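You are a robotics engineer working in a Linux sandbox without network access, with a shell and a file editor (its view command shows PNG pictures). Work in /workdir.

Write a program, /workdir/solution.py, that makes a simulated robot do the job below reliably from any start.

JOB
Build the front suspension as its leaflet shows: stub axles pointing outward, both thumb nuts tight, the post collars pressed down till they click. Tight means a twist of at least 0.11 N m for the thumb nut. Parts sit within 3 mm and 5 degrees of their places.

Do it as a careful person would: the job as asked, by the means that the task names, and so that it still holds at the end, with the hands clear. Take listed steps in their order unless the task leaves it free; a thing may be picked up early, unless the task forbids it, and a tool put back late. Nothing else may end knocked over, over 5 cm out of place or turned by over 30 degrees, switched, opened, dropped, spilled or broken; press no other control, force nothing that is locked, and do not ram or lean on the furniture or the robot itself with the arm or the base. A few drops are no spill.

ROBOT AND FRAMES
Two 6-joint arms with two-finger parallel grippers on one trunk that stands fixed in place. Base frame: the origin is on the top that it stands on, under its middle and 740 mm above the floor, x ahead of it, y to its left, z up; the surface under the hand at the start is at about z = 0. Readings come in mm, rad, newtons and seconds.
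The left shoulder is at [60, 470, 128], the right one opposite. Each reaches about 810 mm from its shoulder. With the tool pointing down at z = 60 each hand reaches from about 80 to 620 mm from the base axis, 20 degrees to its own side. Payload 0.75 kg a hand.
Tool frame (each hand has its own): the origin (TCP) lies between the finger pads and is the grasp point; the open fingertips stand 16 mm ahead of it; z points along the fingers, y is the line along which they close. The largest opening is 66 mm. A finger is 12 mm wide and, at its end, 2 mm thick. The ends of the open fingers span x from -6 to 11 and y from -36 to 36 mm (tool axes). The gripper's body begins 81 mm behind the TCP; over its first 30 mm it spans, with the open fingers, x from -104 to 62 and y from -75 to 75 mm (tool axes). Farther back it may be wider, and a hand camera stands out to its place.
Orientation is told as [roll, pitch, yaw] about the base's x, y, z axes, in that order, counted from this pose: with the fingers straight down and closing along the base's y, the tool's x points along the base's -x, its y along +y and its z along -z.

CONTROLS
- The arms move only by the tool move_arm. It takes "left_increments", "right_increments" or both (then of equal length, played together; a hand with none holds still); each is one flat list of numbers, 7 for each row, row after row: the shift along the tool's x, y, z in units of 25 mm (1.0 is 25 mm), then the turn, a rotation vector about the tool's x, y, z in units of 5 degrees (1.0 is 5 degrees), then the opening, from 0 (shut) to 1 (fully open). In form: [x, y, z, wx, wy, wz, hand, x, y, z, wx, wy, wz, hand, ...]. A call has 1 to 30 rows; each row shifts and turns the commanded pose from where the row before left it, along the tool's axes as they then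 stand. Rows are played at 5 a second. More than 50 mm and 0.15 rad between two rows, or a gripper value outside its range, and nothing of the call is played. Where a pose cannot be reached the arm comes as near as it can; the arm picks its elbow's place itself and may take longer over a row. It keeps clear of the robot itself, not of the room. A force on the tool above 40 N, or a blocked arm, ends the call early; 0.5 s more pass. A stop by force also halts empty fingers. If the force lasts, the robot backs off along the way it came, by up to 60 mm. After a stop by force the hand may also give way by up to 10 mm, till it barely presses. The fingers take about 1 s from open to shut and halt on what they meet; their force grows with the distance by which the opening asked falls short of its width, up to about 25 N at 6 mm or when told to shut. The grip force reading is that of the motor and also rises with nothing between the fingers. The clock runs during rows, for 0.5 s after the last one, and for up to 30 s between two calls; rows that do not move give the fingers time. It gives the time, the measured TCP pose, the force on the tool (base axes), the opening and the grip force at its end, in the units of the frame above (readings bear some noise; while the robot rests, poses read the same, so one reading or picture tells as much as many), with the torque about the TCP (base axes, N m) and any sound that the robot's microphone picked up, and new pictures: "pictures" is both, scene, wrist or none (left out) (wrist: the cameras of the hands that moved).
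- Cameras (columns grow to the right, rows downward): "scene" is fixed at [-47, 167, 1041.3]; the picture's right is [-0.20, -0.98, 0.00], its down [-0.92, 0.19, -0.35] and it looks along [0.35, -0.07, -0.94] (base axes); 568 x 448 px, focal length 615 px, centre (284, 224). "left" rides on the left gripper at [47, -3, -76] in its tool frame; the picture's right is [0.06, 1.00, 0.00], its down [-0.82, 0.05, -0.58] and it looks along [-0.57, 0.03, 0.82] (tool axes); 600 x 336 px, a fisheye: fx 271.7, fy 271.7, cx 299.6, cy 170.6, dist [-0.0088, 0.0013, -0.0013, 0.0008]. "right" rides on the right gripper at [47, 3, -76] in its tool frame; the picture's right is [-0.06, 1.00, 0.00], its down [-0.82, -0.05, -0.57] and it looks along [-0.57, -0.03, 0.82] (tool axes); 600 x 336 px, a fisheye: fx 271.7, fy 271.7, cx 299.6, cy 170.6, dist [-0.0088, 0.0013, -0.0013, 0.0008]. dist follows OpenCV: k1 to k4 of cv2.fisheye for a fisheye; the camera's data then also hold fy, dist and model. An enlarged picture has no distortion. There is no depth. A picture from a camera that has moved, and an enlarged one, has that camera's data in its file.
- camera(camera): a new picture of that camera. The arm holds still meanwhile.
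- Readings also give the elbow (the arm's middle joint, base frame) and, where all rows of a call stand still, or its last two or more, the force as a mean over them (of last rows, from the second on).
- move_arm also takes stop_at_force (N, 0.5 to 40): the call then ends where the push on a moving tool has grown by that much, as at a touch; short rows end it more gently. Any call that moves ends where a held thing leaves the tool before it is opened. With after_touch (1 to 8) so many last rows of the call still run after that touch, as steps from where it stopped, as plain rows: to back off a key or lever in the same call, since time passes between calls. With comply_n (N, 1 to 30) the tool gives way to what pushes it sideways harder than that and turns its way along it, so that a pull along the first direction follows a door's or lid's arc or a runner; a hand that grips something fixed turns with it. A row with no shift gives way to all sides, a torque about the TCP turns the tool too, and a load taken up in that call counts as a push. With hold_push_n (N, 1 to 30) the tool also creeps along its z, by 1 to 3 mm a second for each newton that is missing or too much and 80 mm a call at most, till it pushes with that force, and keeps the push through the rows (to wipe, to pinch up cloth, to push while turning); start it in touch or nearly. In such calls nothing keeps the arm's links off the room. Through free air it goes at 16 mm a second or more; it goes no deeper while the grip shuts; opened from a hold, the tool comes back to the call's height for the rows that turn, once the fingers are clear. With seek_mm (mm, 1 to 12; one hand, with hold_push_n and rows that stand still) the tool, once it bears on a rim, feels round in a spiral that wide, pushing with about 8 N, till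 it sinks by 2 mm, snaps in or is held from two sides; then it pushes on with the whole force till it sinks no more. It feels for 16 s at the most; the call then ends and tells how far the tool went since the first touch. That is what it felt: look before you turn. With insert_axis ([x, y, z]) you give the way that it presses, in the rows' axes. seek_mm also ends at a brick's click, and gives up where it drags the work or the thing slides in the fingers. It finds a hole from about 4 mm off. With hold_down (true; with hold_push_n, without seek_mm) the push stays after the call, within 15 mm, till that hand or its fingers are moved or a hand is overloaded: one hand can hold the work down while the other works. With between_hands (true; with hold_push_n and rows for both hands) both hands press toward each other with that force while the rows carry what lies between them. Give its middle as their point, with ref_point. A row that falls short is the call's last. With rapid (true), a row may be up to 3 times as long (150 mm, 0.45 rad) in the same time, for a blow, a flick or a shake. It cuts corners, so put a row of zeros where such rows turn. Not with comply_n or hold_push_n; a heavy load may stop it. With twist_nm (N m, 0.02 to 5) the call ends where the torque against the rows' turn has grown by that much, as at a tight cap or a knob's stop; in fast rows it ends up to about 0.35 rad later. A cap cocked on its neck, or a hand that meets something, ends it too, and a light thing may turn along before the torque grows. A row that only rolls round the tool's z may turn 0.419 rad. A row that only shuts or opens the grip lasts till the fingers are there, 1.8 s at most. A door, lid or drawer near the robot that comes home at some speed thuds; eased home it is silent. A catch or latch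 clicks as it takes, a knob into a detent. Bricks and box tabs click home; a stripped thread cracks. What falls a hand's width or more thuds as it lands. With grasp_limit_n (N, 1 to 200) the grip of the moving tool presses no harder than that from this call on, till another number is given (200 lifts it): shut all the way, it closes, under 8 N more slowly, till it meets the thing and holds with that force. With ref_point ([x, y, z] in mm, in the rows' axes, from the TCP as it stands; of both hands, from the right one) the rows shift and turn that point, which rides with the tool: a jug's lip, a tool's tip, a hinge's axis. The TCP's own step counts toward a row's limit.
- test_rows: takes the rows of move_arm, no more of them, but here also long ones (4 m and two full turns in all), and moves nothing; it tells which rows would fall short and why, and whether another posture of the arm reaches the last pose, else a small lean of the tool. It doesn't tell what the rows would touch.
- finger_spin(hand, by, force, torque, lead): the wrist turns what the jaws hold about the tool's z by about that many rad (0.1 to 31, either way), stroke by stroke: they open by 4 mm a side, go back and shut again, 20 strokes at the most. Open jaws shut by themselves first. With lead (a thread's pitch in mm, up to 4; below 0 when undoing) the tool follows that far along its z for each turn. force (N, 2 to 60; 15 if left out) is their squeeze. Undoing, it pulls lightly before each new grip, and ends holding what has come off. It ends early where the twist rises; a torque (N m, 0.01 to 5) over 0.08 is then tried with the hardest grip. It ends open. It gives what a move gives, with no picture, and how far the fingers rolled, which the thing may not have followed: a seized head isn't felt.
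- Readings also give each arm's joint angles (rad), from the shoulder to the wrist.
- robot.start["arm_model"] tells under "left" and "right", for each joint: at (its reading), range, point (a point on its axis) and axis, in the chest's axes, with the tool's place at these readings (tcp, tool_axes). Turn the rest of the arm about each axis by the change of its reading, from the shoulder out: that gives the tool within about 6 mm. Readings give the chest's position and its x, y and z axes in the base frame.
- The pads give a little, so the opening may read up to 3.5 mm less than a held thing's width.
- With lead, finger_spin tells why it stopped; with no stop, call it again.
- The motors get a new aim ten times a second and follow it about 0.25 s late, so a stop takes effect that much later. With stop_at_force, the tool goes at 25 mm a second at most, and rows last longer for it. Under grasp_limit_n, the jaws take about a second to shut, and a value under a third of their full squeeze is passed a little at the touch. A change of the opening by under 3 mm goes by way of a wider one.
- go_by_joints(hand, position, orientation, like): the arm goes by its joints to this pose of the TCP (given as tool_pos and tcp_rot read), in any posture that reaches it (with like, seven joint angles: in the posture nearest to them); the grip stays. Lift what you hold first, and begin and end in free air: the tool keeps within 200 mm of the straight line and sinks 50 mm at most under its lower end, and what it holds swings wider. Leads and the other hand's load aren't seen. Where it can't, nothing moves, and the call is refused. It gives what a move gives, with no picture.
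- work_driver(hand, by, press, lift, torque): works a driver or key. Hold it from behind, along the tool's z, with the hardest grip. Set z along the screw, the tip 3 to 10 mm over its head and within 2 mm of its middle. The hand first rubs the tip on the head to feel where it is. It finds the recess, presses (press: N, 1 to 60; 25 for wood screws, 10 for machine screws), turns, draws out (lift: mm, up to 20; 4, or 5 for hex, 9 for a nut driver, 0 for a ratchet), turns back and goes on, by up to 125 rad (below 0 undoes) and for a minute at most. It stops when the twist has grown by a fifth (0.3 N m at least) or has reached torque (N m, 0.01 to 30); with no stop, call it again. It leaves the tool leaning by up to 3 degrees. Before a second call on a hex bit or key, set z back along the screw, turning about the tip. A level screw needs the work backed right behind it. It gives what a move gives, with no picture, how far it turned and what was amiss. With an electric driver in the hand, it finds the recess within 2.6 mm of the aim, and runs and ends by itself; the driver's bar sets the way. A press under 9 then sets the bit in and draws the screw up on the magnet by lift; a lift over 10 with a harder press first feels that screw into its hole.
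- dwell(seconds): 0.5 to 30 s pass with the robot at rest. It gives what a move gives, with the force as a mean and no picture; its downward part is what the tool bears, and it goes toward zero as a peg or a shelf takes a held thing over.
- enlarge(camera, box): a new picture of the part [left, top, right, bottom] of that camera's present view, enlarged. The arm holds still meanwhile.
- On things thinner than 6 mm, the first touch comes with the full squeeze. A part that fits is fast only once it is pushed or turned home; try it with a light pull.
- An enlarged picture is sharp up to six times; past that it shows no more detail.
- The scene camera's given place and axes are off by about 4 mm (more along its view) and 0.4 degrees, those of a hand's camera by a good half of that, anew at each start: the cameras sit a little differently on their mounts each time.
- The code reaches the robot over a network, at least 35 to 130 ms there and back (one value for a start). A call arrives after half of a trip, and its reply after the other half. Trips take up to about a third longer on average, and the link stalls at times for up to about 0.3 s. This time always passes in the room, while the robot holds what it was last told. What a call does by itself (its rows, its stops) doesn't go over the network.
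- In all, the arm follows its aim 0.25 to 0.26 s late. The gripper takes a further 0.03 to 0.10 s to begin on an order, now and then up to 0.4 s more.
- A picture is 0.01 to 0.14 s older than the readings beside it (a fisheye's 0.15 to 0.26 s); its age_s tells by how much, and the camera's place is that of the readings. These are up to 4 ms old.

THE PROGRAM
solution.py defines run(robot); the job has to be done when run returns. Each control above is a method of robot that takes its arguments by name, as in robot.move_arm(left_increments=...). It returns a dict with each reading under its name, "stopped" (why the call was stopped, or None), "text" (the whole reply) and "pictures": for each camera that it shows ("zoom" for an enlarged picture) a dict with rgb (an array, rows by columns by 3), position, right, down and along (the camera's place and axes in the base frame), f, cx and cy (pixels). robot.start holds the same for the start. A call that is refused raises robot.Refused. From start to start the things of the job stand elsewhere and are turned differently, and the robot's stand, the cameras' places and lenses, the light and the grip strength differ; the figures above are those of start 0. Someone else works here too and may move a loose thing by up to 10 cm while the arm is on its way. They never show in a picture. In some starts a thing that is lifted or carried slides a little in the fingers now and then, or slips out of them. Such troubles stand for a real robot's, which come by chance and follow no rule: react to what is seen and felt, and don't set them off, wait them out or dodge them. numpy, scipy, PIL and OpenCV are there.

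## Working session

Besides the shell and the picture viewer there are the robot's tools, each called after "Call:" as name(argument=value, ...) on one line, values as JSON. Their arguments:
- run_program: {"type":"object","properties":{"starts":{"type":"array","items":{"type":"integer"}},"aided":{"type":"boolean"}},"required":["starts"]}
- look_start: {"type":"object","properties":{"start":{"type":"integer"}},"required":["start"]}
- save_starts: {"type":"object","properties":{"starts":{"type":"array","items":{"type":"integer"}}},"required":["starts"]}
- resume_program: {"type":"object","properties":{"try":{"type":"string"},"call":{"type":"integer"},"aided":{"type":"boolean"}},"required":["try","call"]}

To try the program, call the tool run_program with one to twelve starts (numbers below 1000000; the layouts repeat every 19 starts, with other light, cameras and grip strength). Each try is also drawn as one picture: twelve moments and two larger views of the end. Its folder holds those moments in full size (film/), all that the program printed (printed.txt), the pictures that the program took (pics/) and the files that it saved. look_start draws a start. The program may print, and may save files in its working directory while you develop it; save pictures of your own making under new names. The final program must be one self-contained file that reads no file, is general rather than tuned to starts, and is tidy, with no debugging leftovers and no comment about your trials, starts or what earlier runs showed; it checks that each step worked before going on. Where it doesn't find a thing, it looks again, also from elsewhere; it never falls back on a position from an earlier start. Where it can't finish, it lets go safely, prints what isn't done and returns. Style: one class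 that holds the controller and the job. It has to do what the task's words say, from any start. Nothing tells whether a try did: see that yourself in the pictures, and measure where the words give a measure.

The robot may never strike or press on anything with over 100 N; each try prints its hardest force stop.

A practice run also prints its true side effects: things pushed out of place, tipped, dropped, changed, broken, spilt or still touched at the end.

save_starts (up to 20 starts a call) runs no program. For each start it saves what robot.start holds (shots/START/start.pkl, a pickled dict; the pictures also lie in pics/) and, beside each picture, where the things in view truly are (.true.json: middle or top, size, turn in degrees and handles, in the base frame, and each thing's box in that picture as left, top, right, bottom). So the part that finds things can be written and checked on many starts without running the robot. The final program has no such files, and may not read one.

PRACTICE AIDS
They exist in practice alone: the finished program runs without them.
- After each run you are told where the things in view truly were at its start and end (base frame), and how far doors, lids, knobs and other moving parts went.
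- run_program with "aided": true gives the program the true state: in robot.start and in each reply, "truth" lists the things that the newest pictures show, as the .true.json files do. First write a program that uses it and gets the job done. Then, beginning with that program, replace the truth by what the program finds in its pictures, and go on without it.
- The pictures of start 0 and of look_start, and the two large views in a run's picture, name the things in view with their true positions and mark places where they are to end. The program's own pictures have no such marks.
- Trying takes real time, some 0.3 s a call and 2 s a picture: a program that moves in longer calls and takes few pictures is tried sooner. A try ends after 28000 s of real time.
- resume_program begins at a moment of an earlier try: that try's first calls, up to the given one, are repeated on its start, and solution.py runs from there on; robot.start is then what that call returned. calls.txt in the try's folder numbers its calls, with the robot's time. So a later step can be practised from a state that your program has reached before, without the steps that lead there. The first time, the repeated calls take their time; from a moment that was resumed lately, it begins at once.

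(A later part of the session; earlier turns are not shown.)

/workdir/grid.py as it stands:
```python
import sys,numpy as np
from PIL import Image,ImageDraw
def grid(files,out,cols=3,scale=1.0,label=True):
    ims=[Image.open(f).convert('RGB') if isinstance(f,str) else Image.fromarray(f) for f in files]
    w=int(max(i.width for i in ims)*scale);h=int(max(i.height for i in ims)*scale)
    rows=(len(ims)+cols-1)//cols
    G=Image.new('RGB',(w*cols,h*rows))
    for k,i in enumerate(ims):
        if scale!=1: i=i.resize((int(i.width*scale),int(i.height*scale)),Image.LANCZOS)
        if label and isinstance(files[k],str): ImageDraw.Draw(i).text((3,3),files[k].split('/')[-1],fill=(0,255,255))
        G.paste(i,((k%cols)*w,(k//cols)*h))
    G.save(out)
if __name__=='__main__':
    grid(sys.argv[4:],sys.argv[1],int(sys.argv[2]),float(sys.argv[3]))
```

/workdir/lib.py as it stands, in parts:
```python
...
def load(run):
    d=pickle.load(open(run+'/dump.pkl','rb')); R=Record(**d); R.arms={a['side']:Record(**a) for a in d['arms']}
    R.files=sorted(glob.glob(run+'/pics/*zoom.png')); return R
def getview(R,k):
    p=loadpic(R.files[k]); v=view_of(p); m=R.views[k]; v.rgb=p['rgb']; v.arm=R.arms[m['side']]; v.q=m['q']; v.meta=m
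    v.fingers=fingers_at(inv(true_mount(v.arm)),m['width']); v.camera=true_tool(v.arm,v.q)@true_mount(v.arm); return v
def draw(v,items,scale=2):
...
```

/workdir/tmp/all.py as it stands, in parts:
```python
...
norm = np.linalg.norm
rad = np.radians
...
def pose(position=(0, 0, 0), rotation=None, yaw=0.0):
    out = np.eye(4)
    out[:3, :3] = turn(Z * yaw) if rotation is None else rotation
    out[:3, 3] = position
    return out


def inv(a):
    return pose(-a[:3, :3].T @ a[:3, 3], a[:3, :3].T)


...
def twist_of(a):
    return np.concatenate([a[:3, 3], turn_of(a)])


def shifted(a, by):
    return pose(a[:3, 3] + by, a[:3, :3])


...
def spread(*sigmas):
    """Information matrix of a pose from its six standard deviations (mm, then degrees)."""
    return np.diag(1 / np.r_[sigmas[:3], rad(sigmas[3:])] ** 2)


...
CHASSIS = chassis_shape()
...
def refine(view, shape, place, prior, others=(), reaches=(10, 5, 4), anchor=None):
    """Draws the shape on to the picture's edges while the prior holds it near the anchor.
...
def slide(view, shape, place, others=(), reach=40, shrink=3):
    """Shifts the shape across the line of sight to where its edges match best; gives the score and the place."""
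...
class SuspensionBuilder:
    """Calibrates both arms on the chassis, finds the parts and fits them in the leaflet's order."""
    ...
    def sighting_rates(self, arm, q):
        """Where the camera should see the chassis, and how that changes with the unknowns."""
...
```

Call:
run_program(starts=[20,22,23,26,27,30,31,32,33,35,36,37])

```text
start 20: the program ran to its end; ended at 122 s after 65 calls; force stops 0; side effects: none; picture: runs/013_start20/film.png
truly, at the start (base frame, mm): riser block middle [461.0, 72.0, 4.0], turned -92.0 degrees; lower wishbone middle [383.0, 167.0, 23.0], turned -116.0 degrees; left steering block middle [174.0, 99.0, 9.0], turned 27.0 degrees; kingpin spring middle [350.0, 356.0, 6.0], turned -80.0 degrees; upper wishbone middle [269.0, 225.0, 4.0], turned 73.0 degrees; riser block middle [165.0, 20.0, 4.0], turned 65.0 degrees; lower wishbone middle [90.0, -141.0, 23.0], turned -38.0 degrees; right steering block middle [368.0, -159.0, 9.0], turned -44.0 degrees; kingpin spring middle [279.0, -68.0, 6.0], turned 45.0 degrees; upper wishbone middle [217.0, -172.0, 4.0], turned -117.0 degrees; cross brace middle [396.0, -327.0, 4.0], turned -57.0 degrees; foam bumper middle [531.0, 319.0, 11.0], turned 16.0 degrees; bumper plate middle [457.0, -60.0, 4.0], turned -65.0 degrees; thumb nut middle [226.0, 39.0, 6.0], turned -109.0 degrees; post collar middle [278.0, 136.0, 5.0], turned -107.0 degrees; thumb nut middle [180.0, -94.0, 6.0], turned -98.0 degrees
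truly, at the end (base frame, mm): riser block middle [461.0, 72.0, 4.0], turned -92.0 degrees; lower wishbone middle [383.0, 167.0, 23.0], turned -116.0 degrees; left steering block middle [174.0, 99.0, 9.0], turned 27.0 degrees; kingpin spring middle [350.0, 356.0, 6.0], turned -80.0 degrees; upper wishbone middle [269.0, 225.0, 4.0], turned 73.0 degrees; riser block middle [165.0, 20.0, 4.0], turned 65.0 degrees; lower wishbone middle [90.0, -141.0, 23.0], turned -38.0 degrees; right steering block middle [368.0, -159.0, 9.0], turned -44.0 degrees; kingpin spring middle [279.0, -68.0, 6.0], turned 45.0 degrees; upper wishbone middle [217.0, -172.0, 4.0], turned -117.0 degrees; cross brace middle [396.0, -327.0, 4.0], turned -57.0 degrees; foam bumper middle [531.0, 319.0, 11.0], turned 16.0 degrees; bumper plate middle [457.0, -60.0, 4.0], turned -65.0 degrees; thumb nut middle [226.0, 39.0, 6.0], turned -109.0 degrees; post collar middle [278.0, 136.0, 5.0], turned -107.0 degrees; thumb nut middle [180.0, -94.0, 6.0], turned -98.0 degrees
wall 153 cpu 10

start 22: the program ran to its end; ended at 137 s after 70 calls; force stops 0; side effects: none; picture: runs/013_start22/film.png
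truly, at the start (base frame, mm): riser block middle [71.0, 107.0, 4.0], turned -134.0 degrees; lower wishbone middle [190.0, 304.0, 23.0], turned 120.0 degrees; left steering block middle [211.0, 170.0, 9.0], turned 136.0 degrees; kingpin spring middle [157.0, -76.0, 6.0], turned 51.0 degrees; upper wishbone middle [309.0, 198.0, 4.0], turned 107.0 degrees; riser block middle [84.0, -50.0, 4.0], turned 19.0 degrees; lower wishbone middle [75.0, -149.0, 23.0], turned 34.0 degrees; right steering block middle [260.0, -275.0, 9.0], turned -74.0 degrees; kingpin spring middle [390.0, 121.0, 6.0], turned -22.0 degrees; upper wishbone middle [348.0, -251.0, 4.0], turned -69.0 degrees; cross brace middle [387.0, -87.0, 4.0], turned 75.0 degrees; foam bumper middle [490.0, 351.0, 11.0], turned 145.0 degrees; bumper plate middle [273.0, -105.0, 4.0], turned -35.0 degrees; thumb nut middle [213.0, 25.0, 6.0], turned 5.0 degrees; post collar middle [207.0, -91.0, 5.0], turned -90.0 degrees; thumb nut middle [190.0, -156.0, 6.0], turned -121.0 degrees
truly, at the end (base frame, mm): riser block middle [71.0, 107.0, 4.0], turned -134.0 degrees; lower wishbone middle [190.0, 304.0, 23.0], turned 120.0 degrees; left steering block middle [211.0, 170.0, 9.0], turned 136.0 degrees; kingpin spring middle [157.0, -76.0, 6.0], turned 51.0 degrees; upper wishbone middle [309.0, 198.0, 4.0], turned 107.0 degrees; riser block middle [84.0, -50.0, 4.0], turned 19.0 degrees; lower wishbone middle [75.0, -149.0, 23.0], turned 34.0 degrees; right steering block middle [260.0, -275.0, 9.0], turned -74.0 degrees; kingpin spring middle [390.0, 121.0, 6.0], turned -22.0 degrees; upper wishbone middle [348.0, -251.0, 4.0], turned -69.0 degrees; cross brace middle [387.0, -87.0, 4.0], turned 75.0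 degrees; foam bumper middle [490.0, 351.0, 11.0], turned 145.0 degrees; bumper plate middle [273.0, -105.0, 4.0], turned -35.0 degrees; thumb nut middle [213.0, 25.0, 6.0], turned 5.0 degrees; post collar middle [207.0, -91.0, 5.0], turned -90.0 degrees; thumb nut middle [190.0, -156.0, 6.0], turned -121.0 degrees
wall 176 cpu 10

start 23: the program ran to its end; ended at 134 s after 72 calls; force stops 0; side effects: none; picture: runs/013_start23/film.png
truly, at the start (base frame, mm): riser block middle [274.0, 192.0, 4.0], turned 109.0 degrees; lower wishbone middle [38.0, 244.0, 23.0], turned -89.0 degrees; left steering block middle [104.0, 210.0, 9.0], turned -127.0 degrees; kingpin spring middle [334.0, -107.0, 6.0], turned 98.0 degrees; upper wishbone middle [296.0, 363.0, 4.0], turned 58.0 degrees; riser block middle [194.0, -6.0, 4.0], turned 18.0 degrees; lower wishbone middle [269.0, -89.0, 23.0], turned -106.0 degrees; right steering block middle [388.0, -80.0, 9.0], turned 131.0 degrees; kingpin spring middle [424.0, -279.0, 6.0], turned 172.0 degrees; upper wishbone middle [236.0, -209.0, 4.0], turned -68.0 degrees; cross brace middle [360.0, -179.0, 4.0], turned -76.0 degrees; foam bumper middle [463.0, 381.0, 11.0], turned -100.0 degrees; bumper plate middle [412.0, -198.0, 4.0], turned 90.0 degrees; thumb nut middle [281.0, 279.0, 6.0], turned 8.0 degrees; post collar middle [201.0, 90.0, 5.0], turned 74.0 degrees; thumb nut middle [95.0, -99.0, 6.0], turned -19.0 degrees
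truly, at the end (base frame, mm): riser block middle [274.0, 192.0, 4.0], turned 109.0 degrees; lower wishbone middle [38.0, 244.0, 23.0], turned -89.0 degrees; left steering block middle [104.0, 210.0, 9.0], turned -127.0 degrees; kingpin spring middle [334.0, -107.0, 6.0], turned 98.0 degrees; upper wishbone middle [296.0, 363.0, 4.0], turned 58.0 degrees; riser block middle [194.0, -6.0, 4.0], turned 18.0 degrees; lower wishbone middle [269.0, -89.0, 23.0], turned -106.0 degrees; right steering block middle [388.0, -80.0, 9.0], turned 131.0 degrees; kingpin spring middle [424.0, -279.0, 6.0], turned 172.0 degrees; upper wishbone middle [236.0, -209.0, 4.0], turned -68.0 degrees; cross brace middle [360.0, -179.0, 4.0], turned -76.0 degrees; foam bumper middle [463.0, 381.0, 11.0], turned -100.0 degrees; bumper plate middle [412.0, -198.0, 4.0], turned 90.0 degrees; thumb nut middle [281.0, 279.0, 6.0], turned 8.0 degrees; post collar middle [201.0, 90.0, 5.0], turned 74.0 degrees; thumb nut middle [95.0, -99.0, 6.0], turned -19.0 degrees
wall 178 cpu 9

start 26: the program ran to its end; ended at 144 s after 75 calls; force stops 0; side effects: none; picture: runs/013_start26/film.png
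truly, at the start (base frame, mm): riser block middle [269.0, 125.0, 4.0], turned 120.0 degrees; lower wishbone middle [455.0, -40.0, 23.0], turned -99.0 degrees; left steering block middle [386.0, -70.0, 9.0], turned -114.0 degrees; kingpin spring middle [307.0, 303.0, 6.0], turned -159.0 degrees; upper wishbone middle [314.0, 204.0, 4.0], turned 122.0 degrees; riser block middle [165.0, -27.0, 4.0], turned -48.0 degrees; lower wishbone middle [171.0, -168.0, 23.0], turned 160.0 degrees; right steering block middle [326.0, -135.0, 9.0], turned -89.0 degrees; kingpin spring middle [300.0, -85.0, 6.0], turned 12.0 degrees; upper wishbone middle [347.0, -244.0, 4.0], turned -89.0 degrees; cross brace middle [441.0, -184.0, 4.0], turned -158.0 degrees; foam bumper middle [418.0, 379.0, 11.0], turned -150.0 degrees; bumper plate middle [394.0, 130.0, 4.0], turned -3.0 degrees; thumb nut middle [203.0, 217.0, 6.0], turned -65.0 degrees; post collar middle [220.0, 90.0, 5.0], turned 143.0 degrees; thumb nut middle [235.0, -100.0, 6.0], turned -89.0 degrees
truly, at the end (base frame, mm): riser block middle [269.0, 125.0, 4.0], turned 120.0 degrees; lower wishbone middle [455.0, -40.0, 23.0], turned -99.0 degrees; left steering block middle [386.0, -70.0, 9.0], turned -114.0 degrees; kingpin spring middle [307.0, 303.0, 6.0], turned -159.0 degrees; upper wishbone middle [314.0, 204.0, 4.0], turned 122.0 degrees; riser block middle [165.0, -27.0, 4.0], turned -48.0 degrees; lower wishbone middle [171.0, -168.0, 23.0], turned 160.0 degrees; right steering block middle [326.0, -135.0, 9.0], turned -89.0 degrees; kingpin spring middle [300.0, -85.0, 6.0], turned 12.0 degrees; upper wishbone middle [347.0, -244.0, 4.0], turned -89.0 degrees; cross brace middle [441.0, -184.0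, 4.0], turned -158.0 degrees; foam bumper middle [418.0, 379.0, 11.0], turned -150.0 degrees; bumper plate middle [394.0, 130.0, 4.0], turned -3.0 degrees; thumb nut middle [203.0, 217.0, 6.0], turned -65.0 degrees; post collar middle [220.0, 90.0, 5.0], turned 143.0 degrees; thumb nut middle [235.0, -100.0, 6.0], turned -89.0 degrees
wall 177 cpu 10

start 27: the program ran to its end; ended at 133 s after 72 calls; force stops 0; side effects: none; picture: runs/013_start27/film.png
truly, at the start (base frame, mm): riser block middle [234.0, 173.0, 4.0], turned 5.0 degrees; lower wishbone middle [-29.0, 125.0, 23.0], turned -174.0 degrees; left steering block middle [291.0, 119.0, 9.0], turned -26.0 degrees; kingpin spring middle [184.0, 187.0, 6.0], turned -129.0 degrees; upper wishbone middle [209.0, 279.0, 4.0], turned 70.0 degrees; riser block middle [17.0, -240.0, 4.0], turned -171.0 degrees; lower wishbone middle [147.0, -310.0, 23.0], turned -123.0 degrees; right steering block middle [183.0, -190.0, 9.0], turned -175.0 degrees; kingpin spring middle [162.0, -90.0, 6.0], turned -179.0 degrees; upper wishbone middle [324.0, -184.0, 4.0], turned -100.0 degrees; cross brace middle [257.0, -88.0, 4.0], turned -171.0 degrees; foam bumper middle [327.0, 386.0, 11.0], turned -79.0 degrees; bumper plate middle [452.0, -248.0, 4.0], turned -14.0 degrees; thumb nut middle [64.0, 65.0, 6.0], turned -2.0 degrees; post collar middle [179.0, 104.0, 5.0], turned -120.0 degrees; thumb nut middle [245.0, -276.0, 6.0], turned 156.0 degrees
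truly, at the end (base frame, mm): riser block middle [234.0, 173.0, 4.0], turned 5.0 degrees; lower wishbone middle [-29.0, 125.0, 23.0], turned -174.0 degrees; left steering block middle [291.0, 119.0, 9.0], turned -26.0 degrees; kingpin spring middle [184.0, 187.0, 6.0], turned -129.0 degrees; upper wishbone middle [209.0, 279.0, 4.0], turned 70.0 degrees; riser block middle [17.0, -240.0, 4.0], turned -171.0 degrees; lower wishbone middle [147.0, -310.0, 23.0], turned -123.0 degrees; right steering block middle [183.0, -190.0, 9.0], turned -175.0 degrees; kingpin spring middle [162.0, -90.0, 6.0], turned -179.0 degrees; upper wishbone middle [324.0, -184.0, 4.0], turned -100.0 degrees; cross brace middle [257.0, -88.0, 4.0], turned -171.0 degrees; foam bumper middle [327.0, 386.0, 11.0], turned -79.0 degrees; bumper plate middle [452.0, -248.0, 4.0], turned -14.0 degrees; thumb nut middle [64.0, 65.0, 6.0], turned -2.0 degrees; post collar middle [179.0, 104.0, 5.0], turned -120.0 degrees; thumb nut middle [245.0, -276.0, 6.0], turned 156.0 degrees
wall 167 cpu 10

start 30: the program ran to its end; ended at 143 s after 73 calls; force stops 0; side effects: none; picture: runs/013_start30/film.png
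truly, at the start (base frame, mm): riser block middle [208.0, 87.0, 4.0], turned 154.0 degrees; lower wishbone middle [378.0, 284.0, 23.0], turned -131.0 degrees; left steering block middle [220.0, 385.0, 9.0], turned 85.0 degrees; kingpin spring middle [414.0, 155.0, 6.0], turned -27.0 degrees; upper wishbone middle [288.0, 363.0, 4.0], turned 90.0 degrees; riser block middle [285.0, 28.0, 4.0], turned 121.0 degrees; lower wishbone middle [195.0, -202.0, 23.0], turned 6.0 degrees; right steering block middle [194.0, -117.0, 9.0], turned -132.0 degrees; kingpin spring middle [391.0, -146.0, 6.0], turned 56.0 degrees; upper wishbone middle [321.0, -105.0, 4.0], turned -75.0 degrees; cross brace middle [108.0, 27.0, 4.0], turned -152.0 degrees; foam bumper middle [447.0, 422.0, 11.0], turned 12.0 degrees; bumper plate middle [380.0, 84.0, 4.0], turned 93.0 degrees; thumb nut middle [75.0, 172.0, 6.0], turned -160.0 degrees; post collar middle [240.0, 274.0, 5.0], turned 175.0 degrees; thumb nut middle [156.0, 86.0, 6.0], turned 149.0 degrees
truly, at the end (base frame, mm): riser block middle [208.0, 87.0, 4.0], turned 154.0 degrees; lower wishbone middle [378.0, 284.0, 23.0], turned -131.0 degrees; left steering block middle [220.0, 385.0, 9.0], turned 85.0 degrees; kingpin spring middle [414.0, 155.0, 6.0], turned -27.0 degrees; upper wishbone middle [288.0, 363.0, 4.0], turned 90.0 degrees; riser block middle [285.0, 28.0, 4.0], turned 121.0 degrees; lower wishbone middle [195.0, -202.0, 23.0], turned 6.0 degrees; right steering block middle [194.0, -117.0, 9.0], turned -132.0 degrees; kingpin spring middle [391.0, -146.0, 6.0], turned 56.0 degrees; upper wishbone middle [321.0, -105.0, 4.0], turned -75.0 degrees; cross brace middle [108.0, 27.0, 4.0], turned -152.0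 degrees; foam bumper middle [447.0, 422.0, 11.0], turned 12.0 degrees; bumper plate middle [380.0, 84.0, 4.0], turned 93.0 degrees; thumb nut middle [75.0, 172.0, 6.0], turned -160.0 degrees; post collar middle [240.0, 274.0, 5.0], turned 175.0 degrees; thumb nut middle [156.0, 86.0, 6.0], turned 149.0 degrees
wall 185 cpu 11

start 31: the program ran to its end; ended at 131 s after 68 calls; force stops 0; side effects: none; picture: runs/013_start31/film.png
truly, at the start (base frame, mm): riser block middle [189.0, 200.0, 4.0], turned 78.0 degrees; lower wishbone middle [162.0, 340.0, 23.0], turned 136.0 degrees; left steering block middle [262.0, -137.0, 9.0], turned -90.0 degrees; kingpin spring middle [79.0, 53.0, 6.0], turned 128.0 degrees; upper wishbone middle [329.0, 237.0, 4.0], turned 110.0 degrees; riser block middle [409.0, -201.0, 4.0], turned -30.0 degrees; lower wishbone middle [62.0, -160.0, 23.0], turned -88.0 degrees; right steering block middle [204.0, -216.0, 9.0], turned 76.0 degrees; kingpin spring middle [208.0, -4.0, 6.0], turned -140.0 degrees; upper wishbone middle [280.0, -236.0, 4.0], turned -119.0 degrees; cross brace middle [535.0, -204.0, 4.0], turned -178.0 degrees; foam bumper middle [312.0, 365.0, 11.0], turned -67.0 degrees; bumper plate middle [369.0, -125.0, 4.0], turned 155.0 degrees; thumb nut middle [135.0, 45.0, 6.0], turned 78.0 degrees; post collar middle [166.0, 80.0, 5.0], turned -66.0 degrees; thumb nut middle [98.0, -85.0, 6.0], turned -63.0 degrees
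truly, at the end (base frame, mm): riser block middle [189.0, 200.0, 4.0], turned 78.0 degrees; lower wishbone middle [162.0, 340.0, 23.0], turned 136.0 degrees; left steering block middle [262.0, -137.0, 9.0], turned -90.0 degrees; kingpin spring middle [79.0, 53.0, 6.0], turned 128.0 degrees; upper wishbone middle [329.0, 237.0, 4.0], turned 110.0 degrees; riser block middle [409.0, -201.0, 4.0], turned -30.0 degrees; lower wishbone middle [62.0, -160.0, 23.0], turned -88.0 degrees; right steering block middle [204.0, -216.0, 9.0], turned 76.0 degrees; kingpin spring middle [208.0, -4.0, 6.0], turned -140.0 degrees; upper wishbone middle [280.0, -236.0, 4.0], turned -119.0 degrees; cross brace middle [535.0, -204.0, 4.0], turned -178.0 degrees; foam bumper middle [312.0, 365.0, 11.0], turned -67.0 degrees; bumper plate middle [369.0, -125.0, 4.0], turned 155.0 degrees; thumb nut middle [135.0, 45.0, 6.0], turned 78.0 degrees; post collar middle [166.0, 80.0, 5.0], turned -66.0 degrees; thumb nut middle [98.0, -85.0, 6.0], turned -63.0 degrees
wall 169 cpu 9

start 32: the program ran to its end; ended at 137 s after 71 calls; force stops 0; side effects: none; picture: runs/013_start32/film.png
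truly, at the start (base frame, mm): riser block middle [273.0, 318.0, 4.0], turned 12.0 degrees; lower wishbone middle [326.0, -152.0, 23.0], turned -18.0 degrees; left steering block middle [429.0, 349.0, 9.0], turned -105.0 degrees; kingpin spring middle [519.0, 239.0, 6.0], turned -179.0 degrees; upper wishbone middle [390.0, 206.0, 4.0], turned 73.0 degrees; riser block middle [446.0, -73.0, 4.0], turned 177.0 degrees; lower wishbone middle [233.0, -228.0, 23.0], turned -89.0 degrees; right steering block middle [415.0, -167.0, 9.0], turned -166.0 degrees; kingpin spring middle [371.0, -89.0, 6.0], turned 20.0 degrees; upper wishbone middle [298.0, -260.0, 4.0], turned -93.0 degrees; cross brace middle [222.0, -350.0, 4.0], turned 93.0 degrees; foam bumper middle [87.0, 274.0, 11.0], turned 74.0 degrees; bumper plate middle [413.0, -301.0, 4.0], turned -148.0 degrees; thumb nut middle [291.0, 258.0, 6.0], turned 22.0 degrees; post collar middle [216.0, 96.0, 5.0], turned 29.0 degrees; thumb nut middle [175.0, -20.0, 6.0], turned 95.0 degrees
truly, at the end (base frame, mm): riser block middle [273.0, 318.0, 4.0], turned 12.0 degrees; lower wishbone middle [326.0, -152.0, 23.0], turned -18.0 degrees; left steering block middle [429.0, 349.0, 9.0], turned -105.0 degrees; kingpin spring middle [519.0, 239.0, 6.0], turned -179.0 degrees; upper wishbone middle [390.0, 206.0, 4.0], turned 73.0 degrees; riser block middle [446.0, -73.0, 4.0], turned 177.0 degrees; lower wishbone middle [233.0, -228.0, 23.0], turned -89.0 degrees; right steering block middle [415.0, -167.0, 9.0], turned -166.0 degrees; kingpin spring middle [371.0, -89.0, 6.0], turned 20.0 degrees; upper wishbone middle [298.0, -260.0, 4.0], turned -93.0 degrees; cross brace middle [222.0, -350.0, 4.0],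 turned 93.0 degrees; foam bumper middle [87.0, 274.0, 11.0], turned 74.0 degrees; bumper plate middle [413.0, -301.0, 4.0], turned -148.0 degrees; thumb nut middle [291.0, 258.0, 6.0], turned 22.0 degrees; post collar middle [216.0, 96.0, 5.0], turned 29.0 degrees; thumb nut middle [175.0, -20.0, 6.0], turned 95.0 degrees
wall 180 cpu 10

start 33: the program ran to its end; ended at 115 s after 63 calls; force stops 0; side effects: none; picture: runs/013_start33/film.png
truly, at the start (base frame, mm): riser block middle [309.0, 135.0, 4.0], turned -15.0 degrees; lower wishbone middle [276.0, 348.0, 23.0], turned 47.0 degrees; left steering block middle [463.0, 186.0, 9.0], turned 27.0 degrees; kingpin spring middle [477.0, -17.0, 6.0], turned -178.0 degrees; upper wishbone middle [377.0, 346.0, 4.0], turned 108.0 degrees; riser block middle [285.0, 252.0, 4.0], turned 112.0 degrees; lower wishbone middle [165.0, -204.0, 23.0], turned 124.0 degrees; right steering block middle [391.0, -262.0, 9.0], turned 121.0 degrees; kingpin spring middle [298.0, 45.0, 6.0], turned 166.0 degrees; upper wishbone middle [462.0, -117.0, 4.0], turned -94.0 degrees; cross brace middle [114.0, 3.0, 4.0], turned -2.0 degrees; foam bumper middle [581.0, 367.0, 11.0], turned -21.0 degrees; bumper plate middle [352.0, -78.0, 4.0], turned 166.0 degrees; thumb nut middle [336.0, 239.0, 6.0], turned -64.0 degrees; post collar middle [275.0, -3.0, 5.0], turned -80.0 degrees; thumb nut middle [262.0, -78.0, 6.0], turned -62.0 degrees
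truly, at the end (base frame, mm): riser block middle [309.0, 135.0, 4.0], turned -15.0 degrees; lower wishbone middle [276.0, 348.0, 23.0], turned 47.0 degrees; left steering block middle [463.0, 186.0, 9.0], turned 27.0 degrees; kingpin spring middle [477.0, -17.0, 6.0], turned -178.0 degrees; upper wishbone middle [377.0, 346.0, 4.0], turned 108.0 degrees; riser block middle [285.0, 252.0, 4.0], turned 112.0 degrees; lower wishbone middle [165.0, -204.0, 23.0], turned 124.0 degrees; right steering block middle [391.0, -262.0, 9.0], turned 121.0 degrees; kingpin spring middle [298.0, 45.0, 6.0], turned 166.0 degrees; upper wishbone middle [462.0, -117.0, 4.0], turned -94.0 degrees; cross brace middle [114.0, 3.0, 4.0], turned -2.0 degrees; foam bumper middle [581.0, 367.0, 11.0], turned -21.0 degrees; bumper plate middle [352.0, -78.0, 4.0], turned 166.0 degrees; thumb nut middle [336.0, 239.0, 6.0], turned -64.0 degrees; post collar middle [275.0, -3.0, 5.0], turned -80.0 degrees; thumb nut middle [262.0, -78.0, 6.0], turned -62.0 degrees
wall 143 cpu 9

start 35: the program ran to its end; ended at 122 s after 67 calls; force stops 0; side effects: none; picture: runs/013_start35/film.png
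truly, at the start (base frame, mm): riser block middle [206.0, 287.0, 4.0], turned -76.0 degrees; lower wishbone middle [1.0, 191.0, 23.0], turned -138.0 degrees; left steering block middle [230.0, 382.0, 9.0], turned -46.0 degrees; kingpin spring middle [357.0, 27.0, 6.0], turned 178.0 degrees; upper wishbone middle [118.0, 224.0, 4.0], turned 56.0 degrees; riser block middle [197.0, -184.0, 4.0], turned 3.0 degrees; lower wishbone middle [111.0, -167.0, 23.0], turned 139.0 degrees; right steering block middle [422.0, -262.0, 9.0], turned 113.0 degrees; kingpin spring middle [301.0, -81.0, 6.0], turned -81.0 degrees; upper wishbone middle [257.0, -282.0, 4.0], turned -80.0 degrees; cross brace middle [299.0, -157.0, 4.0], turned 109.0 degrees; foam bumper middle [256.0, 193.0, 11.0], turned -95.0 degrees; bumper plate middle [362.0, -135.0, 4.0], turned 104.0 degrees; thumb nut middle [67.0, 31.0, 6.0], turned -64.0 degrees; post collar middle [165.0, 95.0, 5.0], turned -70.0 degrees; thumb nut middle [99.0, -76.0, 6.0], turned -41.0 degrees
truly, at the end (base frame, mm): riser block middle [206.0, 287.0, 4.0], turned -76.0 degrees; lower wishbone middle [1.0, 191.0, 23.0], turned -138.0 degrees; left steering block middle [230.0, 382.0, 9.0], turned -46.0 degrees; kingpin spring middle [357.0, 27.0, 6.0], turned 178.0 degrees; upper wishbone middle [118.0, 224.0, 4.0], turned 56.0 degrees; riser block middle [197.0, -184.0, 4.0], turned 3.0 degrees; lower wishbone middle [111.0, -167.0, 23.0], turned 139.0 degrees; right steering block middle [422.0, -262.0, 9.0], turned 113.0 degrees; kingpin spring middle [301.0, -81.0, 6.0], turned -81.0 degrees; upper wishbone middle [257.0, -282.0, 4.0], turned -80.0 degrees; cross brace middle [299.0, -157.0, 4.0], turned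 109.0 degrees; foam bumper middle [256.0, 193.0, 11.0], turned -95.0 degrees; bumper plate middle [362.0, -135.0, 4.0], turned 104.0 degrees; thumb nut middle [67.0, 31.0, 6.0], turned -64.0 degrees; post collar middle [165.0, 95.0, 5.0], turned -70.0 degrees; thumb nut middle [99.0, -76.0, 6.0], turned -41.0 degrees
wall 169 cpu 10

start 36: the program crashed; ended at 16 s after 7 calls; force stops 0; side effects: none; picture: runs/013_start36/film.png
truly, at the start (base frame, mm): riser block middle [292.0, -101.0, 4.0], turned -30.0 degrees; lower wishbone middle [302.0, 179.0, 23.0], turned 18.0 degrees; left steering block middle [160.0, 298.0, 9.0], turned 106.0 degrees; kingpin spring middle [255.0, 103.0, 6.0], turned 5.0 degrees; upper wishbone middle [377.0, 322.0, 4.0], turned 100.0 degrees; riser block middle [142.0, -146.0, 4.0], turned 89.0 degrees; lower wishbone middle [174.0, -289.0, 23.0], turned -175.0 degrees; right steering block middle [396.0, -131.0, 9.0], turned -83.0 degrees; kingpin spring middle [548.0, -241.0, 6.0], turned -148.0 degrees; upper wishbone middle [387.0, -246.0, 4.0], turned -114.0 degrees; cross brace middle [264.0, -182.0, 4.0], turned 162.0 degrees; foam bumper middle [475.0, 402.0, 11.0], turned -60.0 degrees; bumper plate middle [475.0, -343.0, 4.0], turned 43.0 degrees; thumb nut middle [151.0, 34.0, 6.0], turned 158.0 degrees; post collar middle [187.0, 92.0, 5.0], turned -68.0 degrees; thumb nut middle [343.0, -131.0, 6.0], turned -61.0 degrees
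truly, at the end (base frame, mm): riser block middle [292.0, -101.0, 4.0], turned -30.0 degrees; lower wishbone middle [302.0, 179.0, 23.0], turned 18.0 degrees; left steering block middle [160.0, 298.0, 9.0], turned 106.0 degrees; kingpin spring middle [255.0, 103.0, 6.0], turned 5.0 degrees; upper wishbone middle [377.0, 322.0, 4.0], turned 100.0 degrees; riser block middle [142.0, -146.0, 4.0], turned 89.0 degrees; lower wishbone middle [174.0, -289.0, 23.0], turned -175.0 degrees; right steering block middle [396.0, -131.0, 9.0], turned -83.0 degrees; kingpin spring middle [548.0, -241.0, 6.0], turned -148.0 degrees; upper wishbone middle [387.0, -246.0, 4.0], turned -114.0 degrees; cross brace middle [264.0, -182.0, 4.0], turned 162.0 degrees; foam bumper middle [475.0, 402.0, 11.0], turned -60.0 degrees; bumper plate middle [475.0, -343.0, 4.0], turned 43.0 degrees; thumb nut middle [151.0, 34.0, 6.0], turned 158.0 degrees; post collar middle [187.0, 92.0, 5.0], turned -68.0 degrees; thumb nut middle [343.0, -131.0, 6.0], turned -61.0 degrees
wall 18 cpu 3
Traceback (most recent call last):
  File "solution.py", line 969, in run
    def run(robot): main(robot, body)
                    ~~~~^^^^^^^^^^^^^
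  File "solution.py", line 953, in main
    body(B)
    ~~~~^^^
  File "solution.py", line 957, in body
    b.find_chassis(); say('found', b.chassis[:2, 3])
    ~~~~~~~~~~~~~~^^
  File "solution.py", line 834, in find_chassis
    self.travel(arm, self.viewpoint(arm, target, 400, self.heading(arm, target), above=17), rest=3)
    ~~~~~~~~~~~^^^^^^^^^^^^^^^^^^^^^^^^^^^^^^^^^^^^^^^^^^^^^^^^^^^^^^^^^^^^^^^^^^^^^^^^^^^^^^^^^^^^
  File "solution.py", line 732, in travel
    up, down = self.raised(arm, arm.q, height), self.raised(arm, goal, height)
                                                ~~~~~~~~~~~^^^^^^^^^^^^^^^^^^^
  File "solution.py", line 706, in raised
    tool = true_tool(arm, q)
  File "solution.py", line 544, in true_tool
    return true_foot(arm) @ chain(arm, q + arm.error[:6])[0]
                                       ~~^~~~~~~~~~~~~~~
TypeError: unsupported operand type(s) for +: 'NoneType' and 'float'

start 37: the program ran to its end; ended at 134 s after 70 calls; force stops 0; side effects: none; picture: runs/013_start37/film.png
truly, at the start (base frame, mm): riser block middle [149.0, 304.0, 4.0], turned 67.0 degrees; lower wishbone middle [4.0, 314.0, 23.0], turned 177.0 degrees; left steering block middle [317.0, 370.0, 9.0], turned 132.0 degrees; kingpin spring middle [304.0, 208.0, 6.0], turned 109.0 degrees; upper wishbone middle [199.0, 232.0, 4.0], turned 100.0 degrees; riser block middle [354.0, -141.0, 4.0], turned -158.0 degrees; lower wishbone middle [146.0, -264.0, 23.0], turned 21.0 degrees; right steering block middle [225.0, 130.0, 9.0], turned -119.0 degrees; kingpin spring middle [158.0, -80.0, 6.0], turned -37.0 degrees; upper wishbone middle [293.0, -128.0, 4.0], turned -102.0 degrees; cross brace middle [51.0, -155.0, 4.0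], turned -157.0 degrees; foam bumper middle [426.0, 329.0, 11.0], turned -101.0 degrees; bumper plate middle [361.0, -17.0, 4.0], turned 89.0 degrees; thumb nut middle [144.0, 211.0, 6.0], turned 86.0 degrees; post collar middle [93.0, 60.0, 5.0], turned 169.0 degrees; thumb nut middle [164.0, -146.0, 6.0], turned -137.0 degrees
truly, at the end (base frame, mm): riser block middle [149.0, 304.0, 4.0], turned 67.0 degrees; lower wishbone middle [4.0, 314.0, 23.0], turned 177.0 degrees; left steering block middle [317.0, 370.0, 9.0], turned 132.0 degrees; kingpin spring middle [304.0, 208.0, 6.0], turned 109.0 degrees; upper wishbone middle [199.0, 232.0, 4.0], turned 100.0 degrees; riser block middle [354.0, -141.0, 4.0], turned -158.0 degrees; lower wishbone middle [146.0, -264.0, 23.0], turned 21.0 degrees; right steering block middle [225.0, 130.0, 9.0], turned -119.0 degrees; kingpin spring middle [158.0, -80.0, 6.0], turned -37.0 degrees; upper wishbone middle [293.0, -128.0, 4.0], turned -102.0 degrees; cross brace middle [51.0, -155.0, 4.0], turned -157.0 degrees; foam bumper middle [426.0, 329.0, 11.0], turned -101.0 degrees; bumper plate middle [361.0, -17.0, 4.0], turned 89.0 degrees; thumb nut middle [144.0, 211.0, 6.0], turned 86.0 degrees; post collar middle [93.0, 60.0, 5.0], turned 169.0 degrees; thumb nut middle [164.0, -146.0, 6.0], turned -137.0 degrees
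wall 169 cpu 10
```

```bash
cd /workdir; cat runs/013_start36/log.txt runs/013_start36/calls.txt; grep -h -E "STOP|resid" runs/013*/log.txt; for d in runs/013*; do echo -n "$(ls $d/pics/*zoom.png | wc -l) "; done; cat runs/013_start20/log.txt | tail -16; python grid.py tmp/g.png 2 0.8 runs/013_start36/pics/*zoom.png
```

```text
1 2.0 s move_arm
2 5.5 s move_arm
3 5.6 s enlarge
4 9.1 s move_arm
5 12.2 s move_arm
6 12.2 s enlarge
7 15.7 s move_arm
   65     7 resid [0.11 0.12 0.26 0.06 0.21 0.11] max 0.6960337197103854
   66     7 resid [0.14 0.15 0.17 0.08 0.08 0.06] max 0.44527341100530293
   67     6 resid [0.32 0.25 0.24 0.1  0.13 0.08] max 0.8238461102874908
   65     7 resid [0.37 0.24 0.48 0.07 0.27 0.14] max 1.6508818933674547
   62     7 resid [0.19 0.17 0.29 0.04 0.06 0.04] max 0.7784350910865214
   71     7 resid [0.16 0.21 0.09 0.08 0.06 0.05] max 0.4411127249794333
   60     6 resid [0.17 0.27 0.22 0.07 0.08 0.08] max 0.6103783416184143
   62     7 resid [0.26 0.25 0.28 0.07 0.24 0.1 ] max 0.8478301192538424
   60     6 resid [0.2  0.15 0.23 0.06 0.07 0.06] max 0.4905854763636057
   64     7 resid [0.12 0.14 0.17 0.04 0.12 0.05] max 0.3704667225197795
   66     7 resid [0.16 0.28 0.2  0.07 0.08 0.04] max 0.6101682936757413
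29 30 32 32 32 32 29 30 28 30 2 30    70     8 right [177.47 -57.22 279.88]
   73     8 right [ 319.39 -289.88  284.41]
   77     8 left [322.42 287.17 276.66]
   79     8 left [190.94 265.03 283.96]
   84     8 right [ 191.34 -263.51  287.26]
   87     8 right [ 332.12 -131.8   279.57]
   90     8 right [  96.97 -147.    281.04]
   95     9 left [403.43 432.74 272.91]
   98     9 left [193.02 429.96 282.71]
  102     9 right [ 402.52 -359.77  279.72]
  106     9 right [  95.51 -110.82  268.96]
  108     9 right [232.48 -97.63 267.32]
  110     9 right [ 106.32 -183.18  286.7 ]
  114     9 right [ 191.01 -431.21  285.97]
  119     9 left [442.27 369.74 261.84]
  122    10 left [106.12 183.15 282.29]
```

View /workdir/tmp/g.png

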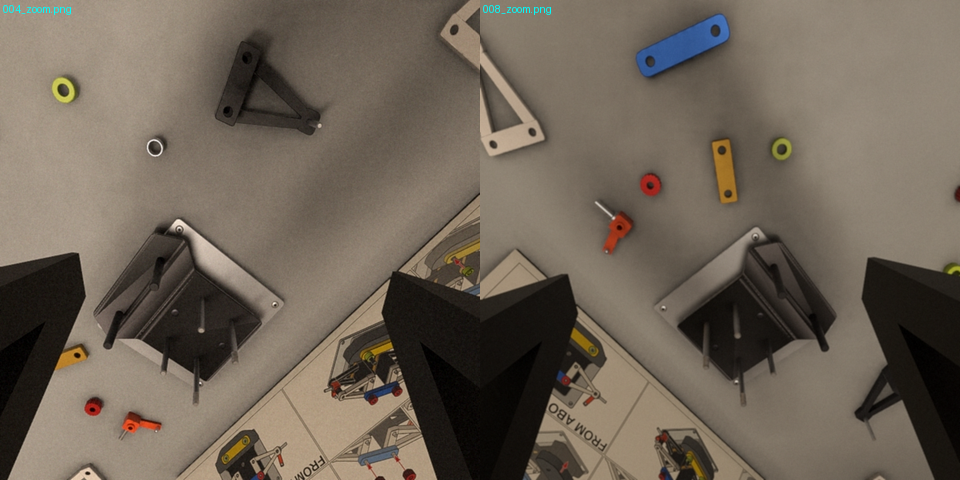

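```bash
cd /workdir; cat > tmp/t.py <<'EOF'
import sys; sys.path.insert(0,'/workdir')
from lib import *
from grid import grid
R=load('runs/013_start36'); ims=[]
for k,spot in enumerate(((330,60),(330,-60))):
    view=getview(R,k); back=inv(view.camera); target=np.array([*spot,0.])
    found = sorted(((*slide(view, CHASSIS, back @ pose(target, yaw=yaw), (), 200, 5),yaw) for yaw in rad(np.arange(0, 360, 7.5))), key=lambda item: -item[0])
    print([(round(s,2),round(np.degrees(y))) for s,p,y in found[:8]])
    fits=[]
    for _, place,y in found[:4]:
        eye, spot = inv(back)[:3, 3], (inv(back) @ place)[:3, 3]
        place = back @ shifted(inv(back) @ place, (eye - spot) * spot[2] / (spot[2] - eye[2]))
        f=refine(view, CHASSIS, place, spread(20, 20, 10, 3, 3, 6), view.fingers,(20, 14, 10, 7, 5, 4)); fits.append(f); print(f.quality,f.count,(view.camera@f.place)[:3,3])
    ims.append(draw(view,[(CHASSIS,max(fits,key=lambda f:f.quality).place)],1))
grid(ims,'tmp/g.png',2,1)
for run in sorted(glob.glob('runs/013*')):
    R=load(run)
    if not R.sight: continue
    b=SuspensionBuilder.__new__(SuspensionBuilder); b.arms=[R.arms['left'],R.arms['right']]; b.chassis=R.chassis
    E=np.array([twist_of(inv(b.sighting_rates(R.arms[a], q)[0]) @ p) for a, q, p, w in R.sight])
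    print(run[-2:],np.degrees(norm(E[:,3:],axis=1)))
EOF
python tmp/t.py
```

```text
[(0.41, 180), (0.38, 90), (0.36, 82), (0.36, 172), (0.35, 0), (0.34, 188), (0.34, 75), (0.34, 60)]
0.27954540347242 1678.164236345266 [343.74  -7.84  34.73]
0.2521146031472079 1597.4574918887427 [332.84  -2.6    9.09]
0.25211518089763785 1597.4907949954224 [332.85  -2.62   9.04]
0.27621758628840826 1678.4568523104308 [343.86  -8.29  33.85]
[(0.39, 180), (0.35, 0), (0.35, 270), (0.34, 188), (0.34, 172), (0.32, 278), (0.32, 7), (0.31, 195)]
0.29385418622487725 1684.6529136284848 [365.47   6.01  24.47]
0.2531008756847676 1597.0917265042067 [418.9   13.65   4.3 ]
0.2589400079745818 1701.2618449500615 [351.97   2.92   8.94]
0.2940215540018497 1685.0151363188372 [365.47   6.01  24.47]
20 [0.82 0.06 0.03 0.04 0.05 0.05 0.05 0.06 0.07 0.15 0.04 0.12 0.19]
22 [0.19 0.08 0.09 0.05 0.03 0.05 0.19 0.12 0.13 0.24 0.07 0.09 0.09]
23 [0.23 0.11 0.14 0.18 0.16 0.15 0.11 0.2  0.16 0.31 0.24 0.2  0.1 ]
26 [1.01 0.27 0.1  0.02 0.11 0.1  0.13 0.18 0.06 0.17 0.07 0.21 0.17]
27 [0.05 0.07 0.07 0.12 0.06 0.04 0.07 0.07 0.08 0.04 0.05 0.09 0.16]
30 [0.11 0.09 0.11 0.03 0.17 0.15 0.05 0.07 0.13 0.16 0.1  0.07 0.03]
31 [0.18 0.14 0.13 0.18 0.11 0.14 0.15 0.05 0.17 0.1  0.05 0.18 0.07]
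32 [0.83 0.03 0.13 0.11 0.1  0.13 0.06 0.11 0.35 0.19 0.06 0.07 0.21]
33 [0.16 0.06 0.1  0.07 0.09 0.06 0.21 0.02 0.11 0.18 0.08 0.1  0.05]
35 [0.25 0.04 0.04 0.06 0.12 0.13 0.24 0.14 0.04 0.21 0.07 0.08 0.05]
37 [0.16 0.09 0.07 0.02 0.1  0.08 0.07 0.1  0.1  0.21 0.06 0.1  0.15]
```

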